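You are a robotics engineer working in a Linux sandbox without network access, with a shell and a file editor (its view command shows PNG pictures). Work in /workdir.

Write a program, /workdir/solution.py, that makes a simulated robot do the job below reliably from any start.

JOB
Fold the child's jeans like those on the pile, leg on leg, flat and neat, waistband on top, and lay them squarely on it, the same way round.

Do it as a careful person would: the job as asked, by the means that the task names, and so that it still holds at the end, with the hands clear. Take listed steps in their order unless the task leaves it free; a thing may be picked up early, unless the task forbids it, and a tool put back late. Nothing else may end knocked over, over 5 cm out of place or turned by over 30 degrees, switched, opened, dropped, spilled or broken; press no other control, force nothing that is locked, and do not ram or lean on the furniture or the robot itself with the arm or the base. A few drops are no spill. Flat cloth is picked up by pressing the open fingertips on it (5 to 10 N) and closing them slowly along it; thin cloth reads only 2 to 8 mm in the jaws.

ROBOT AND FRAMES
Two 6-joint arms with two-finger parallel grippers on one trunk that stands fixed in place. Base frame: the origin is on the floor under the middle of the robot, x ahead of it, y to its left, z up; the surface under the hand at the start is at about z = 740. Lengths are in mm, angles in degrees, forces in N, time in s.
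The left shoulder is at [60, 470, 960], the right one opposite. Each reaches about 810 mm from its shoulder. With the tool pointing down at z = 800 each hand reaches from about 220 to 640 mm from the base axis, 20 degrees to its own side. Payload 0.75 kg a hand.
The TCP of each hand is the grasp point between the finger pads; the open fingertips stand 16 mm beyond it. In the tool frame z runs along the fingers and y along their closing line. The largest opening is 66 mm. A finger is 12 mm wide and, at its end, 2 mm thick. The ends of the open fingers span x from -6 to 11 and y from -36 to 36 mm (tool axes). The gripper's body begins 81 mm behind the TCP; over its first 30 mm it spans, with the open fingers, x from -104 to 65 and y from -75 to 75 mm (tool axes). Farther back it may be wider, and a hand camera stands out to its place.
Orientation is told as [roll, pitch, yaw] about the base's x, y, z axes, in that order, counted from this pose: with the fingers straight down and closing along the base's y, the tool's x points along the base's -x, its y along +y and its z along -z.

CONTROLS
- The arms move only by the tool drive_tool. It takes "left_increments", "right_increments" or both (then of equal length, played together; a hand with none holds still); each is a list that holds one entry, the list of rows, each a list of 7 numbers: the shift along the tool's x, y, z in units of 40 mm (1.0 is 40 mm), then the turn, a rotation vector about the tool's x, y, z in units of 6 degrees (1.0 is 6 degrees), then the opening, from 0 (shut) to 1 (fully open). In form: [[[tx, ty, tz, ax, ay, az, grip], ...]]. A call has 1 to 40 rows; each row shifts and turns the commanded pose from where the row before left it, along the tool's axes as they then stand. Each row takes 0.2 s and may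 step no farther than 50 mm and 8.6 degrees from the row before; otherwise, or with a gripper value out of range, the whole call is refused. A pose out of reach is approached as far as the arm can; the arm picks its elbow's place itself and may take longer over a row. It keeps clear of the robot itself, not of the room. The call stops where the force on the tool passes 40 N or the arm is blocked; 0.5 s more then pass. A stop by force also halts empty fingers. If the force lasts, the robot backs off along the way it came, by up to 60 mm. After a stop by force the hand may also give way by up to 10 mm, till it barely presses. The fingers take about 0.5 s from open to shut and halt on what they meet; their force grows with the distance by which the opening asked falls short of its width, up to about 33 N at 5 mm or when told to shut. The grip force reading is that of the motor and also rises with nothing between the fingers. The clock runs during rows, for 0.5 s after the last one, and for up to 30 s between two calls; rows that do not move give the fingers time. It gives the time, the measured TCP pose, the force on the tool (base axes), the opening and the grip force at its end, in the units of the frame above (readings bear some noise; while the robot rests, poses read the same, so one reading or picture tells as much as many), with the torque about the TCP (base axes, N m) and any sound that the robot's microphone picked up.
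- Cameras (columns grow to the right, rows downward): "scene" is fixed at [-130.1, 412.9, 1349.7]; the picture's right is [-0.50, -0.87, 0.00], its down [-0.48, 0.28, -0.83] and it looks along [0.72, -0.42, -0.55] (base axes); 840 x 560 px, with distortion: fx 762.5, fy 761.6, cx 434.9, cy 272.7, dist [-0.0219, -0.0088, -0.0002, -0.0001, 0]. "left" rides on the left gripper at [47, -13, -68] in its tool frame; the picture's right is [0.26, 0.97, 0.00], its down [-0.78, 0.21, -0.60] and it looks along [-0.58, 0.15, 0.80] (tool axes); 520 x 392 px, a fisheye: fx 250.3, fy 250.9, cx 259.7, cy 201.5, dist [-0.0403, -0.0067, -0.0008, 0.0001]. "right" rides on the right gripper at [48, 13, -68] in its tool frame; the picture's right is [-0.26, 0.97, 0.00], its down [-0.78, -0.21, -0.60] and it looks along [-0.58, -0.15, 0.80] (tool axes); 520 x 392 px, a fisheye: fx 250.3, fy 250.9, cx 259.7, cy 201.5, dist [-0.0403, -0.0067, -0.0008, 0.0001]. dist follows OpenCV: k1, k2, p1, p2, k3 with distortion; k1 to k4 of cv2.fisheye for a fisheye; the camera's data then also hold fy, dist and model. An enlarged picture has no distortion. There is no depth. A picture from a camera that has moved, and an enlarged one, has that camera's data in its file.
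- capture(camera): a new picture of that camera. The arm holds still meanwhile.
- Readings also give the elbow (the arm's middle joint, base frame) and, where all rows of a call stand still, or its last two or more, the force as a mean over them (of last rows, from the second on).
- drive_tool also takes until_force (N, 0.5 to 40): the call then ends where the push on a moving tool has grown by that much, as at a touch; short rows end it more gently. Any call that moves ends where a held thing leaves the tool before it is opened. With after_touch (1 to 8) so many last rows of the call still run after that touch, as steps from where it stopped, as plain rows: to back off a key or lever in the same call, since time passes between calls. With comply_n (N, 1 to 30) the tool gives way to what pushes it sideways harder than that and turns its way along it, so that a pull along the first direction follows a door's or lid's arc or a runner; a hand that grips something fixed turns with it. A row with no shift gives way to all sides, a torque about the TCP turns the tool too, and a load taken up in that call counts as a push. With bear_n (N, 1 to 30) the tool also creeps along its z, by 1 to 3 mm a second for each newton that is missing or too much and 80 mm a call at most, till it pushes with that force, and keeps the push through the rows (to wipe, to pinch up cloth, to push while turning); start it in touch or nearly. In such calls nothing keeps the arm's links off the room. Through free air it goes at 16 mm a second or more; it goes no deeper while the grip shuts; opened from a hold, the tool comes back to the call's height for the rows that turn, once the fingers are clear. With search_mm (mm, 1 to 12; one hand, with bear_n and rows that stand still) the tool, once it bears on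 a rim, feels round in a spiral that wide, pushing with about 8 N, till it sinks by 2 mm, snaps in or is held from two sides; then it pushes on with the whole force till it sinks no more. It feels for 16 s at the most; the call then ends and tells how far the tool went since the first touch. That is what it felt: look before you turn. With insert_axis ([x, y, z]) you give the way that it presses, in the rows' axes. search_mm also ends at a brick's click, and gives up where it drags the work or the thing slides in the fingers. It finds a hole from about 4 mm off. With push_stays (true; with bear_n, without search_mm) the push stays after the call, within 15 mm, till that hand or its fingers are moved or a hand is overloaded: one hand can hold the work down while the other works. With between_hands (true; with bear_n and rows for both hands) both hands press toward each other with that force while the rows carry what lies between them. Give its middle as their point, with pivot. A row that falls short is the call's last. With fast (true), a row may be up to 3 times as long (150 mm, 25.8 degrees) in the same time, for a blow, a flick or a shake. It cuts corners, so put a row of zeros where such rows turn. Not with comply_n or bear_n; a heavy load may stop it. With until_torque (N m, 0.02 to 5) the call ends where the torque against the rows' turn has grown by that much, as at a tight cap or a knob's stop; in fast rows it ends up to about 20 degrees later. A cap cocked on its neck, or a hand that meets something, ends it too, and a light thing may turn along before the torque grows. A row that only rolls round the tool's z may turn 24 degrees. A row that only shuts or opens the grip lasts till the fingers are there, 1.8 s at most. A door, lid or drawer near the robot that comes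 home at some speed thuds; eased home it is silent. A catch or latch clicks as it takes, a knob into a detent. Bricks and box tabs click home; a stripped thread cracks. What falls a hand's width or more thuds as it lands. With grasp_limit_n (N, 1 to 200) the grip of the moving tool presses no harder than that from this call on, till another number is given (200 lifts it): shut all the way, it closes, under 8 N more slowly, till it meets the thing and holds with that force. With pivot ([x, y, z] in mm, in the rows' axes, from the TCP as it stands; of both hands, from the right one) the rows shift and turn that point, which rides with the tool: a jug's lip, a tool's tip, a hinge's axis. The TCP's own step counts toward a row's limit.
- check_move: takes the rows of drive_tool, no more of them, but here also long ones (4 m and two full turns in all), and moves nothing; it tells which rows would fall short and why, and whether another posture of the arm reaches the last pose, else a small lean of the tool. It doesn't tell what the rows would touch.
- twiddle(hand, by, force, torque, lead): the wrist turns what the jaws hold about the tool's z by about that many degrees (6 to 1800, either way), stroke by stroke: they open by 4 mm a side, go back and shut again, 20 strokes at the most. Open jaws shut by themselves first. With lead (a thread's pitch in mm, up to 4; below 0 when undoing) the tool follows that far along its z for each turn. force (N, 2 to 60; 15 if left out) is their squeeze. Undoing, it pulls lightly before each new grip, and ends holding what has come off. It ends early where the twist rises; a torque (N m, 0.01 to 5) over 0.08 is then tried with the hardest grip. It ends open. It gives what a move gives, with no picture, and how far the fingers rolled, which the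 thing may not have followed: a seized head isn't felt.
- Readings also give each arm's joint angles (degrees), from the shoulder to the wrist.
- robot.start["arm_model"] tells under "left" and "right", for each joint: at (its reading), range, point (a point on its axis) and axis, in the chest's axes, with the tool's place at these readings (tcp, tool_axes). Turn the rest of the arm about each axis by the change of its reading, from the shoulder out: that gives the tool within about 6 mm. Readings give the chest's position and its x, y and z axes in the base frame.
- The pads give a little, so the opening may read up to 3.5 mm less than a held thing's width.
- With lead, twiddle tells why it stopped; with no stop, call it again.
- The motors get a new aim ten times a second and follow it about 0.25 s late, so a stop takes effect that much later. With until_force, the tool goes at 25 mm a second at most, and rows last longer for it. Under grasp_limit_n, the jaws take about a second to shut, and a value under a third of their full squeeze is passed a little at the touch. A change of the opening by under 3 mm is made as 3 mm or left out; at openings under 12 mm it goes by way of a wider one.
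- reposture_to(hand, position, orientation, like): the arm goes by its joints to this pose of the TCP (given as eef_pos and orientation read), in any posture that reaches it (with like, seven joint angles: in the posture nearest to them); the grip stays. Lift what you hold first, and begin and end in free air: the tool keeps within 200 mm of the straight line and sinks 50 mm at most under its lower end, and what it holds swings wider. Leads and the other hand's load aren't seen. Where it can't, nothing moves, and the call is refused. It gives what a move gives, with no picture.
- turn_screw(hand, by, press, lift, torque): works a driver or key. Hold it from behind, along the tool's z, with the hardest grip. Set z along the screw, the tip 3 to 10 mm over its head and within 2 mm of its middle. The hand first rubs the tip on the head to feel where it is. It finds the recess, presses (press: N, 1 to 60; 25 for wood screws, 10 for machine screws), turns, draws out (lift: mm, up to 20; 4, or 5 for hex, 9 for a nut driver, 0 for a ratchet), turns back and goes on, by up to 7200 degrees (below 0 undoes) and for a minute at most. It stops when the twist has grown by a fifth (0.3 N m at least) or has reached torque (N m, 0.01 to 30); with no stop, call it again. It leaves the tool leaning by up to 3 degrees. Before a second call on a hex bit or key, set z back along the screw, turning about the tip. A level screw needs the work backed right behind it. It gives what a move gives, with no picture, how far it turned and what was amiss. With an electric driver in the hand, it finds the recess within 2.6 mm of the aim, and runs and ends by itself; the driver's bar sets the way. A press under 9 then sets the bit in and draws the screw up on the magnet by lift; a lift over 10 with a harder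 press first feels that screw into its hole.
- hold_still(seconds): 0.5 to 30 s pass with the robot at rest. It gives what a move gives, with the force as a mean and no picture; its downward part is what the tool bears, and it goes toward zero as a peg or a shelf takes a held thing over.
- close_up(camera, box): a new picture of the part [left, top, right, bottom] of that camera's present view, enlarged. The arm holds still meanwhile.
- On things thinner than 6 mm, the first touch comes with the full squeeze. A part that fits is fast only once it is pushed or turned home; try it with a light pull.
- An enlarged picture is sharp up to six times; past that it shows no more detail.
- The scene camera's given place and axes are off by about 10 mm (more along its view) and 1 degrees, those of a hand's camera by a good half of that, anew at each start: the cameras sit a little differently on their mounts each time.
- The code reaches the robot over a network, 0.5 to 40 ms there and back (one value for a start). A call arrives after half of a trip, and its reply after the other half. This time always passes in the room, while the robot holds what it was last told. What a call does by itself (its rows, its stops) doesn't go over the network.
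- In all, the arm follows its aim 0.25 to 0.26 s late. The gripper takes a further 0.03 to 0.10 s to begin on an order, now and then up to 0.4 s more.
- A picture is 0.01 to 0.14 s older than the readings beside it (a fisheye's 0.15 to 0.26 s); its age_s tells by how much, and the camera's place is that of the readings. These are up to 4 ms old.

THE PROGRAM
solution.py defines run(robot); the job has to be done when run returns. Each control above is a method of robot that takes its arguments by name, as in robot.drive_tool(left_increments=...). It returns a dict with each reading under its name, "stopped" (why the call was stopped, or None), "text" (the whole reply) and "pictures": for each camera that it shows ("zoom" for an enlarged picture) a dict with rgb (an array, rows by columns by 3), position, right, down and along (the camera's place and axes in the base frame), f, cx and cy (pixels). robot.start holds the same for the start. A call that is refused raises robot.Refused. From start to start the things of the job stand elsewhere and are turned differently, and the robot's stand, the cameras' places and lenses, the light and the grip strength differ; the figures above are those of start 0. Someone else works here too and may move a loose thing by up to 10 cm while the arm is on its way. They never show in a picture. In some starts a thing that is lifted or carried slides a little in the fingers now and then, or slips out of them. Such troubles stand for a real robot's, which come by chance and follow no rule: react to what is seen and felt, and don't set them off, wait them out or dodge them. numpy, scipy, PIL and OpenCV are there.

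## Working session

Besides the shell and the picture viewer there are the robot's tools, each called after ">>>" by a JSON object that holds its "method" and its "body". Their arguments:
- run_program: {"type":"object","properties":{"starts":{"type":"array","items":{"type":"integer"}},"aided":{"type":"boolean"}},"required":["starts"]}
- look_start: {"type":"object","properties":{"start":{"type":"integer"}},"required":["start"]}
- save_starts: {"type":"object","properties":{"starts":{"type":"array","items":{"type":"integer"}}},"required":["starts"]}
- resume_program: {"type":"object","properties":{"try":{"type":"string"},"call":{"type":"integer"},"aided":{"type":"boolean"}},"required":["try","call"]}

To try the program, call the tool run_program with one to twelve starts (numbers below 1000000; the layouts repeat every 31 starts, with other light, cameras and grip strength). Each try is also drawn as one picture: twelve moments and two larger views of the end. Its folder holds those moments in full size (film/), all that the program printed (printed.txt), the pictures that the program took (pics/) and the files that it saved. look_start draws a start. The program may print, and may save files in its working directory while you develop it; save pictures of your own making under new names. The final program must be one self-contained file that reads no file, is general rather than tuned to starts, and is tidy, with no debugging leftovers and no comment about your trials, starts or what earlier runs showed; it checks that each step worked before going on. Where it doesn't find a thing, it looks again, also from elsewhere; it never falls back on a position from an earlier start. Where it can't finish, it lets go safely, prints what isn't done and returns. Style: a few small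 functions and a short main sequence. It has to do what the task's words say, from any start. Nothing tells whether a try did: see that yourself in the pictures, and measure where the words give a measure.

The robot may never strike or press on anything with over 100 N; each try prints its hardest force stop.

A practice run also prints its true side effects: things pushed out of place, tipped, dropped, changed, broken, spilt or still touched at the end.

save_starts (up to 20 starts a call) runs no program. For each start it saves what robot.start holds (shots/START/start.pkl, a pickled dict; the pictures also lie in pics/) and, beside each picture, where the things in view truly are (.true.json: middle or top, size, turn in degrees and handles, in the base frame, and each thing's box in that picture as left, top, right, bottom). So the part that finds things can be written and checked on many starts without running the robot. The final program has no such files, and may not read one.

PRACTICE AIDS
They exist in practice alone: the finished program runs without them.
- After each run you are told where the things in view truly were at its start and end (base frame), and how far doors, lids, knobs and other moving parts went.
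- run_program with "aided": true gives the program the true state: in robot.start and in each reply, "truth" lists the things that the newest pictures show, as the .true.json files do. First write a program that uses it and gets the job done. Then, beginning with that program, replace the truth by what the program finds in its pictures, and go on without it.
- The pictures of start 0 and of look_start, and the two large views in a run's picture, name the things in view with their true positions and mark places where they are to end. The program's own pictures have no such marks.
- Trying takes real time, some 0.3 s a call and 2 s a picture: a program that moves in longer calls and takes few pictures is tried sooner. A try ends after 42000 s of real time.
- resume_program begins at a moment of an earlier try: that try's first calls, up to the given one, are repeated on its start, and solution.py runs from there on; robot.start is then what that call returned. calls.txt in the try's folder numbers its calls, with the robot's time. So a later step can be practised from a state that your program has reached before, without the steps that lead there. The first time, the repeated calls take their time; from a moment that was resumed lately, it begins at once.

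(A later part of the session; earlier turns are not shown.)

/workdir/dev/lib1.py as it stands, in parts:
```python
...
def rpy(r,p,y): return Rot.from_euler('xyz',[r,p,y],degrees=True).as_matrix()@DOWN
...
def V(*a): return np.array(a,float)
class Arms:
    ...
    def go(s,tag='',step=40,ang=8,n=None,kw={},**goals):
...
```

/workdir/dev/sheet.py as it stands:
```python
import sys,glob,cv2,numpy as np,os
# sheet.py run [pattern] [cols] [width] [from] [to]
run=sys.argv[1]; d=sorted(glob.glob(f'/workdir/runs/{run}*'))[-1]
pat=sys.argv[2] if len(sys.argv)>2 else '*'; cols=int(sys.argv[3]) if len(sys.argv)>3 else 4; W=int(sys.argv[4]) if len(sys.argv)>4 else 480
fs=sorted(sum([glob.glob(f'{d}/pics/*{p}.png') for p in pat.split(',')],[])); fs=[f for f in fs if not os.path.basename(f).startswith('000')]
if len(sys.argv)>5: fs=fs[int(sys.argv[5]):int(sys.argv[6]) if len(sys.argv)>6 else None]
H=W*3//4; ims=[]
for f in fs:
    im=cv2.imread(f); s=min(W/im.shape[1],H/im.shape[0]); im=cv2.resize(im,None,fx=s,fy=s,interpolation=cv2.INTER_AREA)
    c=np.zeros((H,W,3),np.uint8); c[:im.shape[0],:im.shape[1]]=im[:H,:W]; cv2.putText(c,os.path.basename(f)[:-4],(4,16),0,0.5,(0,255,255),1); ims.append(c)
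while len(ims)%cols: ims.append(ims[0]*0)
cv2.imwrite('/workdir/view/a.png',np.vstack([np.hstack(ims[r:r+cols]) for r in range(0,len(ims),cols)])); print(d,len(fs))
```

```bash
cd /workdir; d=$(ls -d runs/*|tail -1); grep -v -E '^(left_|chest|right_(eef|ori|wrist|elbow|joint|moment))' $d/printed.txt | cut -c1-330; python3 dev/sheet.py $(basename $d)
```

```text
pre        t=1.6 right p=[399.7, -149.4, 845.9] cmd=[400.0, -150.0, 850.0] o=[-0.5, 0.6, 0.1] F=[3.5, 4.0, -0.1] w=65.9 g=0.0 
up         t=2.3 right p=[396.3, -151.9, 855.5] cmd=[400.0, -150.0, 870.0] o=[-0.9, 1.2, 0.1] F=[1.2, 1.1, -2.5] w=65.9 g=0.1 
dn         t=3.1 right p=[400.3, -148.4, 854.2] cmd=[400.0, -150.0, 850.0] o=[0.5, -0.2, 0.1] F=[2.3, 2.7, 1.7] w=65.9 g=0.1 
up         t=3.8 right p=[396.2, -152.2, 856.4] cmd=[400.0, -150.0, 870.0] o=[-0.9, 1.3, 0.1] F=[-0.2, -0.1, -3.9] w=65.9 g=0.1 
dn         t=4.5 right p=[401.2, -147.5, 856.0] cmd=[400.0, -150.0, 850.0] o=[0.5, -0.2, 0.1] F=[2.1, 1.2, 0.5] w=65.9 g=0.1 
up         t=5.3 right p=[395.6, -152.5, 857.1] cmd=[400.0, -150.0, 870.0] o=[-0.9, 1.3, 0.2] F=[-0.4, -0.6, -3.3] w=65.9 g=0.0 
dn         t=6.0 right p=[400.0, -148.7, 855.5] cmd=[400.0, -150.0, 850.0] o=[0.5, -0.2, 0.1] F=[1.8, 2.8, 1.8] w=65.9 g=0.1 
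tiny       t=6.8 right p=[400.6, -149.1, 855.0] cmd=[403.0, -150.0, 850.0] o=[0.5, -0.2, 0.2] F=[-5.3, -5.2, -0.5] w=65.9 g=0.0 
tiny       t=7.5 right p=[404.0, -149.5, 854.8] cmd=[406.0, -150.0, 850.0] o=[0.5, -0.2, 0.2] F=[-5.1, -3.8, -0.3] w=65.9 g=0.1 
tiny       t=8.2 right p=[406.7, -148.8, 855.1] cmd=[409.0, -150.0, 850.0] o=[0.5, -0.3, 0.2] F=[-5.4, -3.8, -0.3] w=65.9 g=0.1 
tiny       t=9.0 right p=[409.8, -149.4, 855.0] cmd=[412.0, -150.0, 850.0] o=[0.5, -0.2, 0.2] F=[-5.2, -4.5, 0.0] w=65.9 g=0.1 
over       t=10.5 right p=[581.8, -162.7, 803.3] cmd=[585.0, -165.0, 800.0] o=[0.7, -9.5, -0.4] F=[-9.0, -5.3, 0.3] w=65.9 g=0.1 
   truth {'centre': [449.0, 107.0, 744.0], 'corners': [[645.0, -207.0, 749.0], [568.0, 435.0, 748.0], [317.0, 428.0, 751.0], [270.0, -217.0, 749.0]], 'top_z': 759.0, 'own_corners': [[270.0, -217.0, 749.0], [645.0, -207.0, 749.0], [568.0, 435.0, 748.0], [317.0, 428.0, 751.0]], 'lies_open': 1.0, 'neck': [440.0, 432.0, 742.0]}
low        t=11.3 right p=[584.3, -161.7, 779.3] cmd=[585.0, -165.0, 772.0] o=[0.7, -9.6, -0.2] F=[-1.9, -0.3, 1.4] w=65.9 g=0.0 
bear       t=13.0 right p=[586.5, -161.6, 761.6] cmd=[585.0, -165.0, 772.0] o=[0.9, -10.0, -0.1] F=[-6.7, -4.7, 4.9] w=65.9 g=0.1 
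t: 13.0
right_mean force: [-5.42, -3.1, 2.41]
right_width: 65.9
right_gripper_force: 0.1
right joints allow a turn about the tool's z of: [140.0, -210.0]
   truth {'centre': [449.0, 107.0, 744.0], 'corners': [[645.0, -207.0, 749.0], [568.0, 435.0, 747.0], [317.0, 428.0, 751.0], [270.0, -217.0, 749.0]], 'top_z': 759.0, 'own_corners': [[270.0, -217.0, 749.0], [645.0, -207.0, 749.0], [568.0, 435.0, 747.0], [317.0, 428.0, 751.0]], 'lies_open': 1.0, 'neck': [440.0, 432.0, 742.0]}
   truth {'centre': [449.0, 107.0, 744.0], 'corners': [[645.0, -207.0, 749.0], [568.0, 435.0, 747.0], [317.0, 428.0, 751.0], [270.0, -217.0, 749.0]], 'top_z': 759.0, 'own_corners': [[270.0, -217.0, 749.0], [645.0, -207.0, 749.0], [568.0, 435.0, 747.0], [317.0, 428.0, 751.0]], 'lies_open': 1.0, 'neck': [440.0, 432.0, 742.0]}
close      t=18.4 right p=[593.7, -160.2, 759.3] cmd=[585.0, -165.0, 772.0] o=[1.4, -10.9, -0.4] F=[-1.8, 0.1, 9.7] w=2.2 g=32.8 
t: 18.4
right_mean force: [-3.94, -2.53, 7.83]
right_width: 2.2
right_gripper_force: 32.8
right joints allow a turn about the tool's z of: [140.0, -200.0]
   truth {'centre': [450.0, 108.0, 744.0], 'corners': [[644.0, -198.0, 748.0], [569.0, 435.0, 746.0], [317.0, 428.0, 751.0], [269.0, -217.0, 749.0]], 'top_z': 759.0, 'own_corners': [[269.0, -217.0, 749.0], [644.0, -198.0, 748.0], [569.0, 435.0, 746.0], [317.0, 428.0, 751.0]], 'lies_open': 1.0, 'neck': [441.0, 432.0, 742.0]}
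   truth {'centre': [450.0, 108.0, 744.0], 'corners': [[644.0, -198.0, 748.0], [569.0, 435.0, 746.0], [317.0, 428.0, 751.0], [269.0, -217.0, 749.0]], 'top_z': 759.0, 'own_corners': [[269.0, -217.0, 749.0], [644.0, -198.0, 748.0], [569.0, 435.0, 746.0], [317.0, 428.0, 751.0]], 'lies_open': 1.0, 'neck': [441.0, 432.0, 742.0]}
lift       t=19.9 right p=[584.4, -165.9, 779.7] cmd=[585.0, -165.0, 830.0] o=[-0.2, -8.3, -0.1] F=[4.3, 4.5, -2.7] w=2.2 g=33.4 
   truth {'centre': [449.0, 105.0, 744.0], 'corners': [[631.0, -211.0, 747.0], [572.0, 431.0, 746.0], [319.0, 427.0, 751.0], [269.0, -217.0, 749.0]], 'top_z': 773.0, 'own_corners': [[269.0, -217.0, 749.0], [629.0, -211.0, 755.0], [572.0, 431.0, 746.0], [319.0, 427.0, 751.0]], 'lies_open': 1.0, 'neck': [443.0, 430.0, 742.0]}
   truth {'centre': [449.0, 105.0, 744.0], 'corners': [[631.0, -211.0, 747.0], [572.0, 431.0, 746.0], [319.0, 427.0, 751.0], [269.0, -217.0, 749.0]], 'top_z': 773.0, 'own_corners': [[269.0, -217.0, 749.0], [629.0, -211.0, 755.0], [572.0, 431.0, 746.0], [319.0, 427.0, 751.0]], 'lies_open': 1.0, 'neck': [443.0, 430.0, 742.0]}
lift       t=21.7 right p=[576.9, -123.5, 899.5] cmd=[570.0, -120.0, 930.0] o=[1.3, -10.5, -0.3] F=[-1.7, -1.0, 0.5] w=2.2 g=33.2 
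   truth {'centre': [448.0, 109.0, 758.0], 'corners': [[597.0, -194.0, 845.0], [572.0, 430.0, 746.0], [320.0, 427.0, 751.0], [269.0, -217.0, 749.0]], 'top_z': 894.0, 'own_corners': [[269.0, -217.0, 749.0], [596.0, -180.0, 874.0], [572.0, 430.0, 746.0], [320.0, 427.0, 751.0]], 'lies_open': 0.97, 'neck': [444.0, 429.0, 742.0]}
   truth {'centre': [448.0, 109.0, 758.0], 'corners': [[598.0, -194.0, 845.0], [572.0, 430.0, 746.0], [320.0, 427.0, 751.0], [269.0, -217.0, 749.0]], 'top_z': 893.0, 'own_corners': [[269.0, -217.0, 749.0], [596.0, -180.0, 874.0], [572.0, 430.0, 746.0], [320.0, 427.0, 751.0]], 'lies_open': 0.97, 'neck': [444.0, 429.0, 742.0]}
down       t=24.1 right p=[595.3, -156.3, 759.4] cmd=[585.0, -165.0, 770.0] o=[2.1, -11.7, -0.3] F=[0.1, 1.1, 14.2] w=2.2 g=33.2 
open       t=25.7 right p=[595.9, -150.5, 762.3] cmd=[585.0, -165.0, 770.0] o=[3.1, -12.5, 0.0] F=[7.4, 9.1, 17.3] w=65.1 g=0.0 
up         t=27.0 right p=[564.0, -170.7, 844.6] cmd=[560.0, -165.0, 900.0] o=[0.0, -8.8, 0.0] F=[6.7, 4.6, -1.3] w=65.9 g=0.1 
   truth {'centre': [451.0, 89.0, 744.0], 'corners': [[626.0, -242.0, 746.0], [585.0, 401.0, 746.0], [342.0, 416.0, 751.0], [269.0, -217.0, 749.0]], 'top_z': 760.0, 'own_corners': [[269.0, -217.0, 749.0], [624.0, -242.0, 754.0], [585.0, 401.0, 746.0], [342.0, 416.0, 751.0]], 'lies_open': 1.0, 'neck': [463.0, 407.0, 742.0]}
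   truth {'centre': [451.0, 89.0, 744.0], 'corners': [[626.0, -242.0, 746.0], [585.0, 401.0, 746.0], [342.0, 416.0, 751.0], [269.0, -217.0, 749.0]], 'top_z': 760.0, 'own_corners': [[269.0, -217.0, 749.0], [624.0, -242.0, 754.0], [585.0, 401.0, 746.0], [342.0, 416.0, 751.0]], 'lies_open': 1.0, 'neck': [463.0, 407.0, 742.0]}
/workdir/runs/005_start0 11
```

View /workdir/view/a.png

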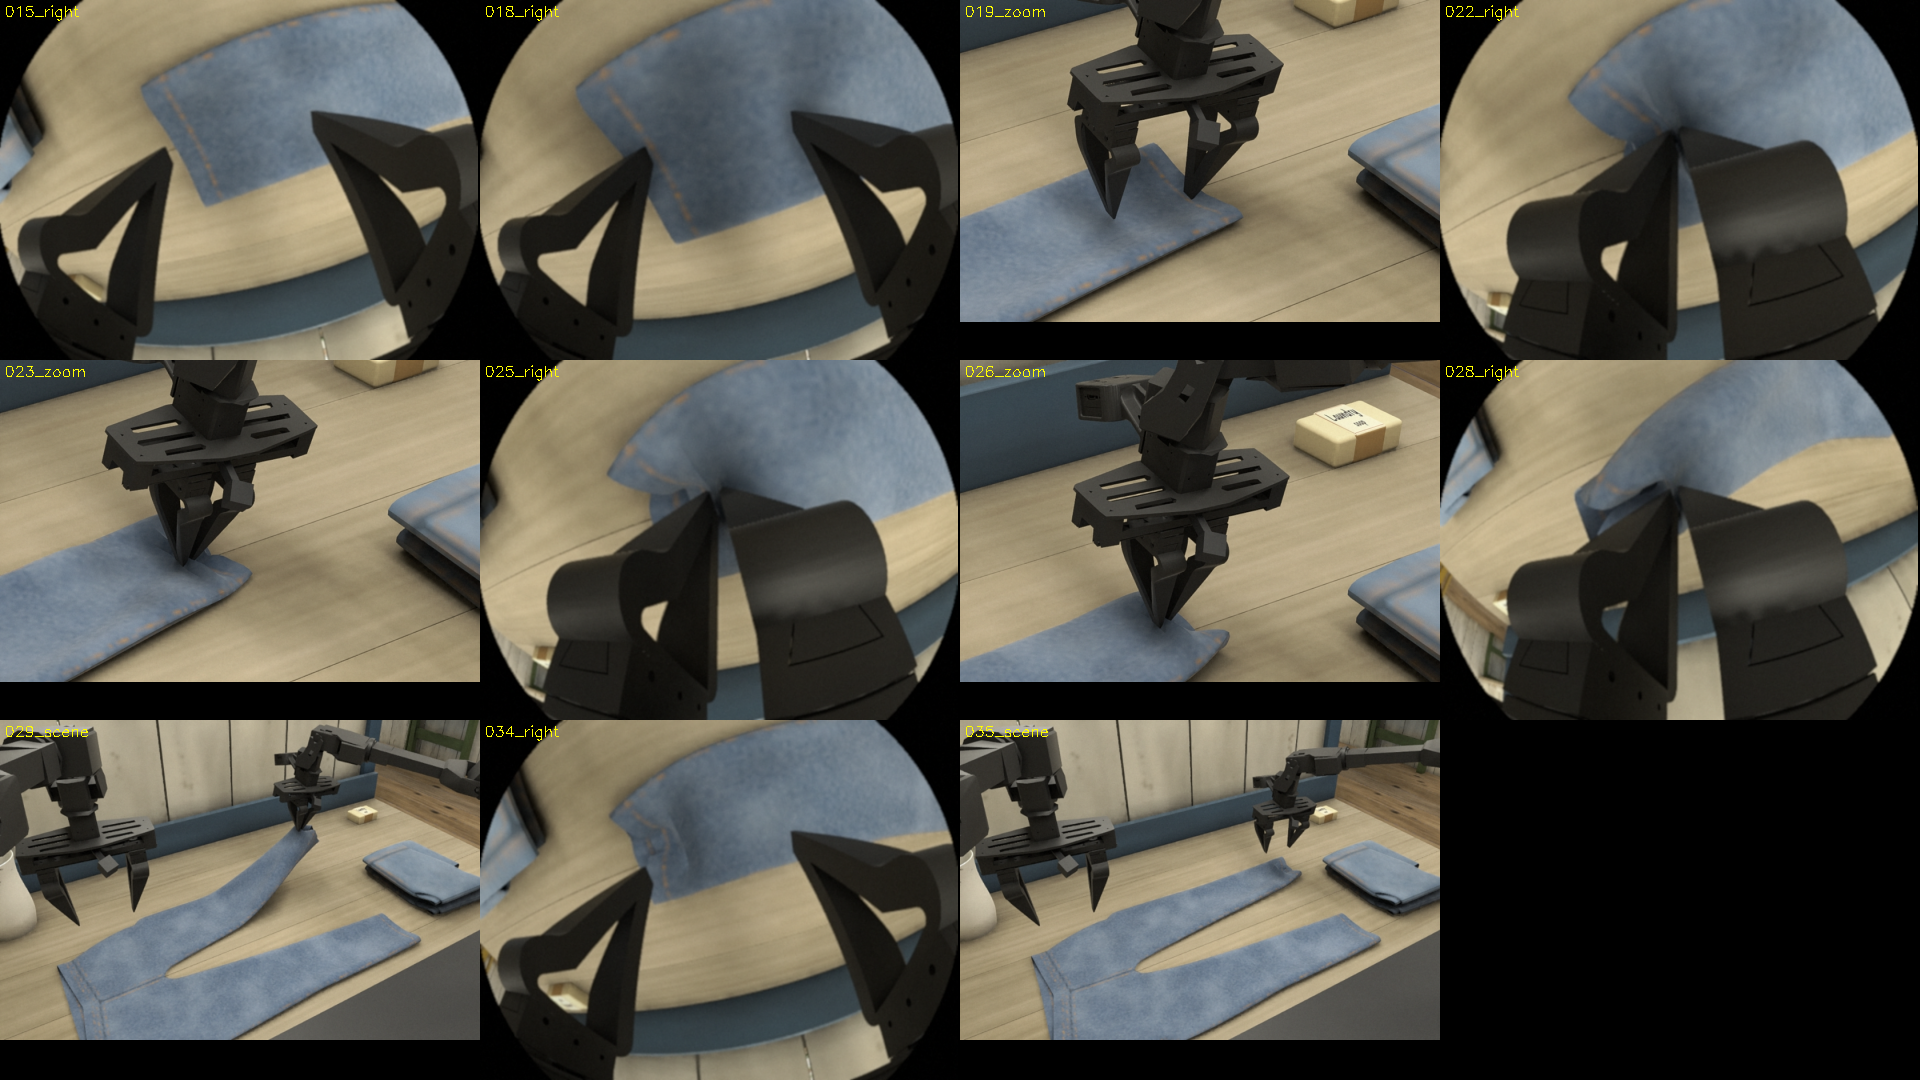

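>>> {"method": "save_starts", "body": {"starts": [31,62,93,124,155,186,217,248,279,310,341,372]}}

```text
shots/31: start.pkl, pics/000_scene.true.json, pics/000_right.true.json, pics/000_left.true.json
shots/62: start.pkl, pics/000_scene.true.json, pics/000_right.true.json, pics/000_left.true.json
shots/93: start.pkl, pics/000_scene.true.json, pics/000_right.true.json, pics/000_left.true.json
shots/124: start.pkl, pics/000_scene.true.json, pics/000_right.true.json, pics/000_left.true.json
shots/155: start.pkl, pics/000_scene.true.json, pics/000_right.true.json, pics/000_left.true.json
shots/186: start.pkl, pics/000_scene.true.json, pics/000_right.true.json, pics/000_left.true.json
shots/217: start.pkl, pics/000_scene.true.json, pics/000_right.true.json, pics/000_left.true.json
shots/248: start.pkl, pics/000_scene.true.json, pics/000_right.true.json, pics/000_left.true.json
shots/279: start.pkl, pics/000_scene.true.json, pics/000_right.true.json, pics/000_left.true.json
shots/310: start.pkl, pics/000_scene.true.json, pics/000_right.true.json, pics/000_left.true.json
shots/341: start.pkl, pics/000_scene.true.json, pics/000_right.true.json, pics/000_left.true.json
shots/372: start.pkl, pics/000_scene.true.json, pics/000_right.true.json, pics/000_left.true.json
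```

```bash
cd /workdir; python3 -c "
import pickle,json,numpy as np,cv2
ims=[]
for i in range(31,373,31):
    s=pickle.load(open(f'shots/{i}/start.pkl','rb'))
    t=json.load(open(f'shots/{i}/pics/000_scene.true.json'))['things']
    print(i,s['left_eef_pos'],s['right_eef_pos'],s['pictures']['scene']['position'],t[0]['own_corners'],[(x['centre'],x.get('yaw')) for x in t[1:2]])
    im=cv2.resize(s['pictures']['scene']['rgb'][...,::-1].copy(),None,fx=.4,fy=.4,interpolation=cv2.INTER_AREA); cv2.putText(im,str(i),(5,25),0,0.9,(0,255,255),2); ims.append(im)
cv2.imwrite('view/a.png',np.vstack([np.hstack(ims[r:r+4]) for r in range(0,12,4)]))
"
```

```text
31 [342.5, 303.0, 1071.7] [353.6, -5.6, 976.7] [ 916.   382.6 1689.7] [[270.0, -217.0, 749.0], [645.0, -207.0, 749.0], [568.0, 435.0, 748.0], [317.0, 428.0, 751.0]] [([424.0, -385.0, 779.0], -90.0)]
62 [336.2, 248.5, 1059.9] [289.0, -13.7, 947.3] [-202.9  381.5 1259.3] [[270.0, -217.0, 749.0], [645.0, -207.0, 749.0], [568.0, 435.0, 748.0], [317.0, 428.0, 751.0]] [([424.0, -385.0, 779.0], -90.0)]
93 [427.0, 364.4, 981.6] [352.3, -32.1, 972.0] [ 665.9 -261.3 1301.2] [[270.0, -217.0, 749.0], [645.0, -207.0, 749.0], [568.0, 435.0, 748.0], [317.0, 428.0, 751.0]] [([753.0, 510.0, 825.0], -99.0)]
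124 [441.3, 307.8, 1012.8] [285.1, -53.1, 1044.6] [ 797.8   83.7 1385.7] [[270.0, -217.0, 749.0], [645.0, -207.0, 749.0], [568.0, 435.0, 748.0], [317.0, 428.0, 751.0]] [([753.0, 510.0, 825.0], -99.0)]
155 [405.1, 413.1, 1026.5] [352.3, -33.9, 998.9] [ 781.   109.3 1429.7] [[270.0, -217.0, 749.0], [645.0, -207.0, 749.0], [568.0, 435.0, 748.0], [317.0, 428.0, 751.0]] [([753.0, 510.0, 825.0], -99.0)]
186 [347.1, 354.0, 1035.6] [287.5, -37.9, 1056.6] [ 736.4  431.7 1360.5] [[270.0, -217.0, 749.0], [645.0, -207.0, 749.0], [568.0, 435.0, 748.0], [317.0, 428.0, 751.0]] []
217 [339.4, 331.2, 1014.5] [288.5, -19.6, 947.2] [-217.5  420.7 1233.9] [[270.0, -217.0, 749.0], [645.0, -207.0, 749.0], [568.0, 435.0, 748.0], [317.0, 428.0, 751.0]] [([424.0, -385.0, 779.0], -90.0)]
248 [332.5, 328.4, 1047.0] [289.4, -14.1, 1012.2] [ 800.9  220.1 1351.7] [[270.0, -217.0, 749.0], [645.0, -207.0, 749.0], [568.0, 435.0, 748.0], [317.0, 428.0, 751.0]] []
279 [330.7, 337.9, 1007.6] [346.9, -70.9, 1022.3] [ 719.2  129.9 1442.6] [[270.0, -217.0, 749.0], [645.0, -207.0, 749.0], [568.0, 435.0, 748.0], [317.0, 428.0, 751.0]] [([424.0, -385.0, 779.0], -90.0)]
310 [456.2, 326.8, 988.4] [353.2, -21.9, 983.7] [ -99.7  486.7 1343.3] [[270.0, -217.0, 749.0], [645.0, -207.0, 749.0], [568.0, 435.0, 748.0], [317.0, 428.0, 751.0]] [([753.0, 510.0, 825.0], -99.0)]
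341 [415.6, 371.1, 1077.7] [353.6, -4.5, 981.7] [ 828.4  172.4 1390.7] [[270.0, -217.0, 749.0], [645.0, -207.0, 749.0], [568.0, 435.0, 748.0], [317.0, 428.0, 751.0]] [([424.0, -385.0, 779.0], -90.0)]
372 [354.6, 322.0, 1003.6] [350.2, -50.7, 985.6] [ 645.2 -339.5 1231.2] [[270.0, -217.0, 749.0], [645.0, -207.0, 749.0], [568.0, 435.0, 748.0], [317.0, 428.0, 751.0]] [([424.0, -385.0, 779.0], -90.0)]
```

View /workdir/view/a.png

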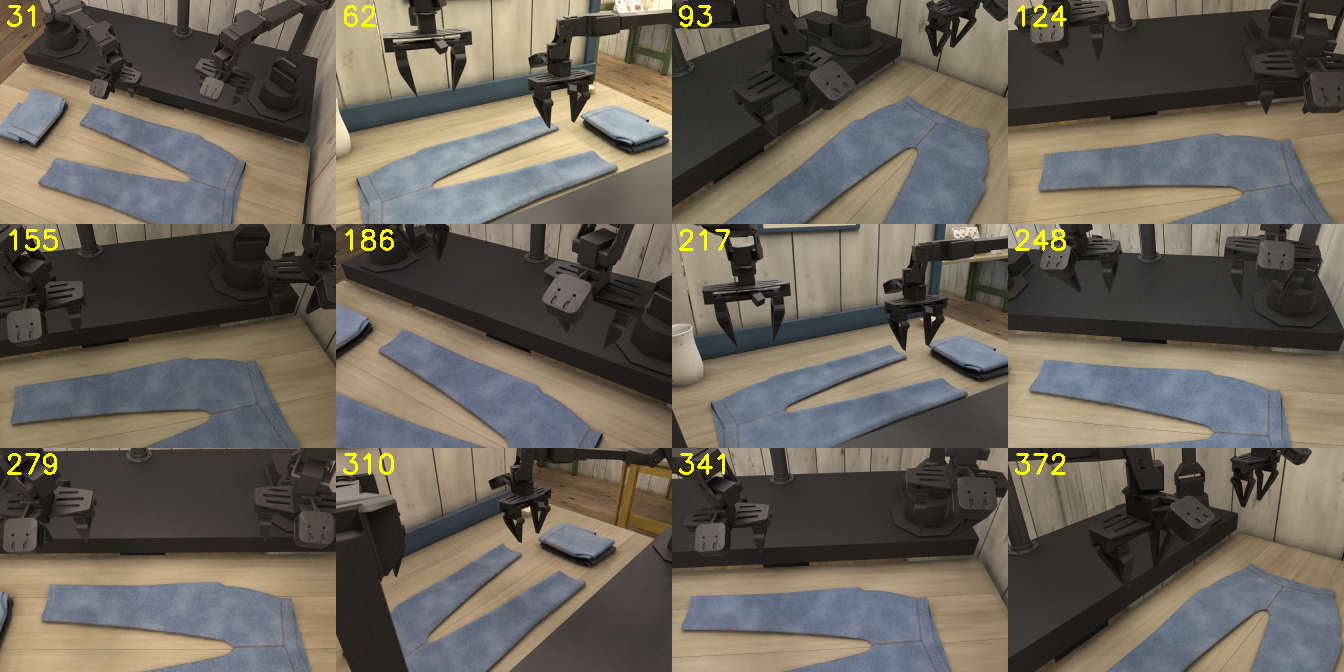

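```bash
cd /workdir; cat > dev/e3.py <<'E'
def run(robot):
    A=Arms(robot); log=[]; t0=time.time()
    L=[((400,330,1040),(0,25,0)),((480,230,1020),(0,25,0)),((380,200,1040),(0,30,0)),((330,380,1000),(0,15,0)),((470,400,980),(0,30,0)),((420,300,920),(0,20,0)),
       ((570,340,810),(0,-10,0)),((570,340,800),(0,0,90)),((440,330,900),(0,0,45)),((310,340,810),(0,0,0)),((310,340,800),(0,0,-60)),((400,420,810),(-30,0,-90+90)),((400,200,820),(-20,0,0)),((400,330,1040),(0,25,0))]
    Rr=[((400,-100,1040),(0,25,0)),((480,-200,1020),(0,25,0)),((400,-350,1040),(0,30,0)),((330,-150,1000),(0,15,0)),((470,-60,980),(0,30,0)),((420,-150,920),(0,20,0)),
       ((600,-170,810),(0,-20,0)),((570,-170,800),(0,0,-90)),((440,-150,900),(0,0,-45)),((300,-180,810),(0,0,0)),((320,-180,800),(0,0,60)),((340,-100,810),(30,0,0)),((400,-50,820),(20,0,0)),((400,-100,1040),(0,25,0))]
    for (pl,ol),(pr,o) in zip(L,Rr):
        A.go('v',left=[(V(*pl),rpy(*ol)),(None,),(None,)],right=[(V(*pr),rpy(*o)),(None,),(None,)])
        for h in('left','right'):
            pic=next(iter(robot.capture(camera=h)['pictures'].values()))
            log.append(dict(h=h,pic=pic,cmd=A.cmd[h],rep={k:v for k,v in A.rep.items() if k not in('pictures',)}))
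    print('real',t0,time.time())
    pickle.dump(log,open('log.pkl','wb'))
E
cat dev/lib1.py dev/e3.py > solution.py
```

```text
(no output)
```

>>> {"method": "run_program", "body": {"starts": [0,31,62]}}

```text
start 0: the program ran to its end; ended at 31 s after 42 calls; force stops 0; side effects: none; picture: runs/007_start0/film.png
truly, at the start (base frame, mm): small jeans middle [449.0, 107.0, 744.0], its own corners (two of the hem, then the upper outer ends) [[270.0, -217.0, 749.0], [645.0, -207.0, 749.0], [568.0, 435.0, 748.0], [317.0, 428.0, 751.0]], the middle of its top edge [440.0, 432.0, 742.0], 100% lying open; folded jeans middle [424.0, -385.0, 779.0], turned -90.0 degrees; folded jeans middle [421.0, -388.0, 753.0], turned -93.0 degrees
truly, at the end (base frame, mm): small jeans middle [449.0, 107.0, 744.0], its own corners (two of the hem, then the upper outer ends) [[270.0, -217.0, 749.0], [645.0, -207.0, 749.0], [568.0, 435.0, 747.0], [317.0, 428.0, 751.0]], the middle of its top edge [440.0, 432.0, 742.0], 100% lying open; folded jeans middle [424.0, -385.0, 779.0], turned -90.0 degrees; folded jeans middle [421.0, -388.0, 753.0], turned -93.0 degrees
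65.9 g=0.1 
v          t=8.8 right p=[410.2, -77.7, 983.5] cmd=[470.0, -60.0, 980.0] o=[0.6, 17.5, 0.3] F=[-0.6, -0.3, 1.3] w=65.9 g=0.1 
v          t=10.8 left p=[383.6, 312.2, 915.2] cmd=[420.0, 300.0, 920.0] o=[0.5, 18.2, 0.2] F=[6.5, -2.1, -1.3] w=65.9 g=0.1 
v          t=10.8 right p=[371.3, -170.1, 901.5] cmd=[420.0, -150.0, 920.0] o=[-0.4, 9.2, 0.0] F=[5.2, 4.8, 0.7] w=65.9 g=0.1 
v          t=13.1 left p=[535.0, 349.8, 821.8] cmd=[570.0, 340.0, 810.0] o=[-0.3, -12.8, -0.1] F=[-5.8, 1.8, 0.7] w=65.9 g=0.1 
v          t=13.1 right p=[569.1, -189.8, 842.5] cmd=[600.0, -170.0, 810.0] o=[0.4, -31.6, -0.1] F=[-4.8, -1.8, 0.8] w=65.9 g=0.1 
v          t=16.5 left p=[537.6, 350.4, 814.0] cmd=[570.0, 340.0, 800.0] o=[-3.0, 0.2, 89.7] F=[-8.5, 1.7, 0.0] w=65.9 g=0.0 
v          t=16.5 right p=[542.4, -188.1, 826.2] cmd=[570.0, -170.0, 800.0] o=[12.0, 0.5, -89.6] F=[-4.9, -2.0, 0.3] w=65.9 g=0.0 
v          t=18.7 left p=[405.5, 340.9, 896.7] cmd=[440.0, 330.0, 900.0] o=[-1.5, -1.6, 45.7] F=[5.9, -2.9, -1.5] w=65.9 g=0.0 
v          t=18.7 right p=[397.4, -170.1, 885.9] cmd=[440.0, -150.0, 900.0] o=[8.0, -8.1, -46.2] F=[5.1, 4.1, -1.6] w=65.9 g=0.1 
v          t=20.9 left p=[279.9, 351.0, 805.8] cmd=[310.0, 340.0, 810.0] o=[0.2, -2.5, 0.6] F=[3.1, -1.1, -1.0] w=65.9 g=0.1 
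v          t=20.9 right p=[280.8, -197.4, 783.8] cmd=[300.0, -180.0, 810.0] o=[0.9, -12.6, -0.8] F=[1.1, 0.6, 2.0] w=65.9 g=0.0 
v          t=23.6 left p=[283.2, 349.3, 802.3] cmd=[310.0, 340.0, 800.0] o=[3.3, -2.5, -60.1] F=[1.4, -1.4, 2.6] w=65.9 g=0.1 
v          t=23.6 right p=[299.3, -198.9, 777.0] cmd=[320.0, -180.0, 800.0] o=[-10.4, -6.6, 60.7] F=[-3.6, -3.9, 1.3] w=65.9 g=0.1 
v          t=26.4 left p=[366.9, 429.1, 816.0] cmd=[400.0, 420.0, 810.0] o=[-30.0, -3.4, -0.5] F=[-5.0, -0.8, 1.2] w=65.9 g=0.1 
v          t=26.4 right p=[319.2, -115.5, 795.2] cmd=[340.0, -100.0, 810.0] o=[31.3, -12.6, 0.1] F=[-0.2, 1.2, 0.5] w=65.9 g=0.0 
v          t=28.6 left p=[365.1, 213.6, 823.8] cmd=[400.0, 200.0, 820.0] o=[-20.1, -3.1, 0.0] F=[-3.4, 2.0, 1.8] w=65.9 g=0.2 
v          t=28.6 right p=[374.4, -72.3, 812.4] cmd=[400.0, -50.0, 820.0] o=[20.4, -12.3, -0.3] F=[-2.6, -4.0, 1.4] w=65.9 g=0.1 
v          t=31.0 left p=[355.8, 339.7, 1033.6] cmd=[400.0, 330.0, 1040.0] o=[0.4, 22.9, 0.1] F=[-1.3, 0.0, -3.8] w=65.9 g=0.1 
v          t=31.0 right p=[327.2, -119.2, 1016.8] cmd=[400.0, -100.0, 1040.0] o=[-0.5, 13.2, -0.1] F=[-2.3, -1.5, -2.0] w=65.9 g=0.2 
real 1798486493.3286593 1798486647.3993511

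start 31: the program ran to its end; ended at 31 s after 42 calls; force stops 0; side effects: none; picture: runs/007_start31/film.png
truly, at the start (base frame, mm): small jeans middle [449.0, 107.0, 744.0], its own corners (two of the hem, then the upper outer ends) [[270.0, -217.0, 749.0], [645.0, -207.0, 749.0], [568.0, 435.0, 748.0], [317.0, 428.0, 751.0]], the middle of its top edge [440.0, 432.0, 742.0], 100% lying open; folded jeans middle [424.0, -385.0, 779.0], turned -90.0 degrees
truly, at the end (base frame, mm): small jeans middle [448.0, 106.0, 745.0], its own corners (two of the hem, then the upper outer ends) [[346.0, -189.0, 747.0], [646.0, -207.0, 749.0], [557.0, 430.0, 746.0], [310.0, 414.0, 751.0]], the middle of its top edge [431.0, 422.0, 742.0], 98% lying open; folded jeans middle [424.0, -385.0, 779.0], turned -90.0 degrees; folded jeans middle [421.0, -388.0, 753.0], turned -93.0 degrees
 w=66.0 g=0.0 
v          t=8.7 right p=[404.0, -53.8, 965.4] cmd=[470.0, -60.0, 980.0] o=[0.2, 13.6, 0.4] F=[1.8, 2.9, 1.9] w=66.0 g=0.1 
v          t=10.6 left p=[397.0, 291.1, 918.8] cmd=[420.0, 300.0, 920.0] o=[0.4, 12.2, -0.2] F=[6.7, -3.8, -0.2] w=66.0 g=0.0 
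v          t=10.6 right p=[371.1, -144.1, 885.2] cmd=[420.0, -150.0, 920.0] o=[-0.7, 5.1, 0.0] F=[5.1, 5.4, -1.2] w=66.0 g=0.0 
v          t=12.8 left p=[554.2, 328.1, 844.0] cmd=[570.0, 340.0, 810.0] o=[-0.1, -18.6, -0.3] F=[-5.9, 2.1, 1.6] w=66.0 g=0.0 
v          t=12.8 right p=[574.0, -163.7, 840.1] cmd=[600.0, -170.0, 810.0] o=[0.3, -35.6, 0.0] F=[-4.4, -3.7, 2.4] w=66.0 g=0.2 
v          t=16.2 left p=[559.0, 328.8, 837.0] cmd=[570.0, 340.0, 800.0] o=[-9.3, 0.0, 89.8] F=[-4.4, 2.6, 0.8] w=66.0 g=0.0 
v          t=16.2 right p=[550.3, -162.9, 822.3] cmd=[570.0, -170.0, 800.0] o=[15.9, 0.3, -89.4] F=[0.3, 1.2, 1.4] w=66.0 g=0.1 
v          t=18.5 left p=[418.6, 320.1, 903.5] cmd=[440.0, 330.0, 900.0] o=[-5.7, -6.1, 45.7] F=[5.8, -2.1, -1.5] w=66.0 g=0.1 
v          t=18.5 right p=[396.3, -143.8, 870.2] cmd=[440.0, -150.0, 900.0] o=[10.9, -11.0, -46.4] F=[4.4, 4.8, -1.4] w=66.0 g=0.0 
v          t=20.7 left p=[307.1, 328.1, 808.2] cmd=[310.0, 340.0, 810.0] o=[-0.6, -9.9, 0.5] F=[1.2, -0.4, 2.7] w=66.0 g=0.1 
v          t=20.7 right p=[295.2, -168.7, 762.4] cmd=[300.0, -180.0, 810.0] o=[1.2, -17.0, -0.1] F=[2.1, 1.2, 10.4] w=66.0 g=0.1 
v          t=23.3 left p=[307.0, 328.3, 798.3] cmd=[310.0, 340.0, 800.0] o=[8.4, -5.0, -60.3] F=[-0.6, -0.1, 2.3] w=66.0 g=0.0 
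v          t=23.3 right p=[313.0, -161.2, 766.6] cmd=[320.0, -180.0, 800.0] o=[-13.7, -11.2, 60.5] F=[-4.3, 1.4, 16.5] w=66.0 g=0.1 
v          t=26.2 left p=[390.8, 408.7, 820.9] cmd=[400.0, 420.0, 810.0] o=[-30.0, -9.6, -0.3] F=[-5.3, -0.9, 1.9] w=66.0 g=0.1 
v          t=26.2 right p=[330.8, -91.5, 775.0] cmd=[340.0, -100.0, 810.0] o=[30.8, -16.8, -0.3] F=[0.1, 0.2, 0.0] w=66.0 g=0.1 
v          t=28.5 left p=[390.7, 190.1, 831.5] cmd=[400.0, 200.0, 820.0] o=[-19.9, -9.7, 0.0] F=[-3.7, 3.3, 1.1] w=66.0 g=0.1 
v          t=28.5 right p=[383.0, -44.5, 796.0] cmd=[400.0, -50.0, 820.0] o=[20.3, -16.3, -0.2] F=[-3.2, -5.2, 1.4] w=66.0 g=0.0 
v          t=30.9 left p=[353.3, 317.1, 1035.6] cmd=[400.0, 330.0, 1040.0] o=[0.6, 17.3, 0.3] F=[0.2, -1.1, -4.5] w=66.0 g=0.1 
v          t=30.9 right p=[321.7, -96.0, 994.8] cmd=[400.0, -100.0, 1040.0] o=[-1.2, 9.5, -0.1] F=[-0.2, -0.8, -3.4] w=66.0 g=0.0 
real 1798486493.325788 1798486791.1378863

start 62: the program ran to its end; ended at 30 s after 42 calls; force stops 0; side effects: none; picture: runs/007_start62/film.png
truly, at the start (base frame, mm): small jeans middle [449.0, 107.0, 744.0], its own corners (two of the hem, then the upper outer ends) [[270.0, -217.0, 749.0], [645.0, -207.0, 749.0], [568.0, 435.0, 748.0], [317.0, 428.0, 751.0]], the middle of its top edge [441.0, 432.0, 742.0], 100% lying open; folded jeans middle [424.0, -385.0, 779.0], turned -90.0 degrees; folded jeans middle [421.0, -388.0, 753.0], turned -93.0 degrees
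truly, at the end (base frame, mm): small jeans middle [449.0, 107.0, 744.0], its own corners (two of the hem, then the upper outer ends) [[270.0, -217.0, 749.0], [645.0, -207.0, 749.0], [568.0, 435.0, 748.0], [317.0, 428.0, 751.0]], the middle of its top edge [441.0, 432.0, 742.0], 100% lying open; folded jeans middle [424.0, -385.0, 779.0], turned -90.0 degrees; folded jeans middle [421.0, -388.0, 753.0], turned -93.0 degrees
5] w=66.1 g=0.1 
v          t=8.6 right p=[404.5, -78.1, 980.3] cmd=[470.0, -60.0, 980.0] o=[1.0, 20.5, 0.4] F=[-4.8, -3.8, -0.8] w=66.1 g=0.0 
v          t=10.5 left p=[385.4, 309.3, 916.9] cmd=[420.0, 300.0, 920.0] o=[0.3, 18.3, 0.1] F=[6.8, -2.8, -0.4] w=66.1 g=0.0 
v          t=10.5 right p=[363.3, -167.0, 899.5] cmd=[420.0, -150.0, 920.0] o=[-0.1, 11.8, 0.1] F=[5.9, 5.0, -0.2] w=66.1 g=0.0 
v          t=12.6 left p=[537.1, 346.6, 824.5] cmd=[570.0, 340.0, 810.0] o=[-0.4, -12.7, 0.2] F=[-5.3, 1.7, 0.8] w=66.1 g=0.0 
v          t=12.6 right p=[556.0, -188.3, 827.2] cmd=[600.0, -170.0, 810.0] o=[1.0, -28.5, -0.3] F=[-5.2, -3.9, 1.7] w=66.1 g=0.1 
v          t=16.0 left p=[540.1, 347.2, 814.6] cmd=[570.0, 340.0, 800.0] o=[-3.1, 0.4, 89.5] F=[-7.2, 1.2, 0.7] w=66.1 g=0.0 
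v          t=16.0 right p=[529.9, -187.9, 815.1] cmd=[570.0, -170.0, 800.0] o=[9.2, 0.8, -89.7] F=[-3.3, -2.5, 0.6] w=66.1 g=0.0 
v          t=18.1 left p=[404.8, 338.1, 896.7] cmd=[440.0, 330.0, 900.0] o=[-1.6, -1.4, 45.5] F=[5.7, -2.0, 0.0] w=66.1 g=0.1 
v          t=18.1 right p=[388.0, -168.7, 882.5] cmd=[440.0, -150.0, 900.0] o=[5.9, -5.9, -45.8] F=[4.4, 4.3, -1.3] w=66.1 g=0.0 
v          t=20.3 left p=[280.4, 347.5, 806.5] cmd=[310.0, 340.0, 810.0] o=[0.0, -2.6, 0.4] F=[4.7, -2.0, -2.4] w=66.1 g=0.1 
v          t=20.3 right p=[266.6, -196.2, 785.0] cmd=[300.0, -180.0, 810.0] o=[1.1, -9.6, -0.8] F=[1.3, 1.1, 2.8] w=66.1 g=0.0 
v          t=22.8 left p=[284.9, 345.5, 802.6] cmd=[310.0, 340.0, 800.0] o=[3.2, -2.7, -59.9] F=[1.6, -0.2, 1.7] w=66.1 g=0.0 
v          t=22.8 right p=[284.1, -198.7, 777.7] cmd=[320.0, -180.0, 800.0] o=[-7.8, -5.3, 60.3] F=[-2.3, -2.7, 1.1] w=66.1 g=0.1 
v          t=25.6 left p=[369.9, 425.7, 815.7] cmd=[400.0, 420.0, 810.0] o=[-30.5, -3.6, -0.4] F=[-4.8, -1.2, 2.1] w=66.1 g=0.0 
v          t=25.6 right p=[306.3, -115.6, 794.5] cmd=[340.0, -100.0, 810.0] o=[31.2, -9.4, -0.2] F=[0.5, 0.0, 2.1] w=66.1 g=0.0 
v          t=27.7 left p=[369.4, 210.9, 825.1] cmd=[400.0, 200.0, 820.0] o=[-20.3, -3.3, -0.2] F=[-4.1, 3.3, 1.5] w=66.1 g=0.0 
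v          t=27.7 right p=[359.9, -71.1, 810.2] cmd=[400.0, -50.0, 820.0] o=[20.7, -9.0, -0.4] F=[-4.0, -3.9, 0.4] w=66.1 g=0.1 
v          t=30.1 left p=[358.9, 338.6, 1036.1] cmd=[400.0, 330.0, 1040.0] o=[0.1, 22.7, 0.3] F=[-2.8, 0.4, -4.1] w=66.1 g=0.1 
v          t=30.1 right p=[324.3, -120.0, 1023.0] cmd=[400.0, -100.0, 1040.0] o=[0.3, 15.9, 0.1] F=[-3.8, -3.5, -2.8] w=66.1 g=0.2 
real 1798486497.9435303 1798486633.2021034
```

```bash
cd /workdir; ls runs; tail -qn1 runs/*/printed.txt | grep real; d=$(ls -d runs/*start0|tail -1); python3 dev/sheet.py $(basename $d) left,right 7 270
```

```text
002_start1
004_start0
005_start0
007_start0
007_start31
007_start62
real 1798486493.3286593 1798486647.3993511
real 1798486493.325788 1798486791.1378863
real 1798486497.9435303 1798486633.2021034
/workdir/runs/007_start0 28
```

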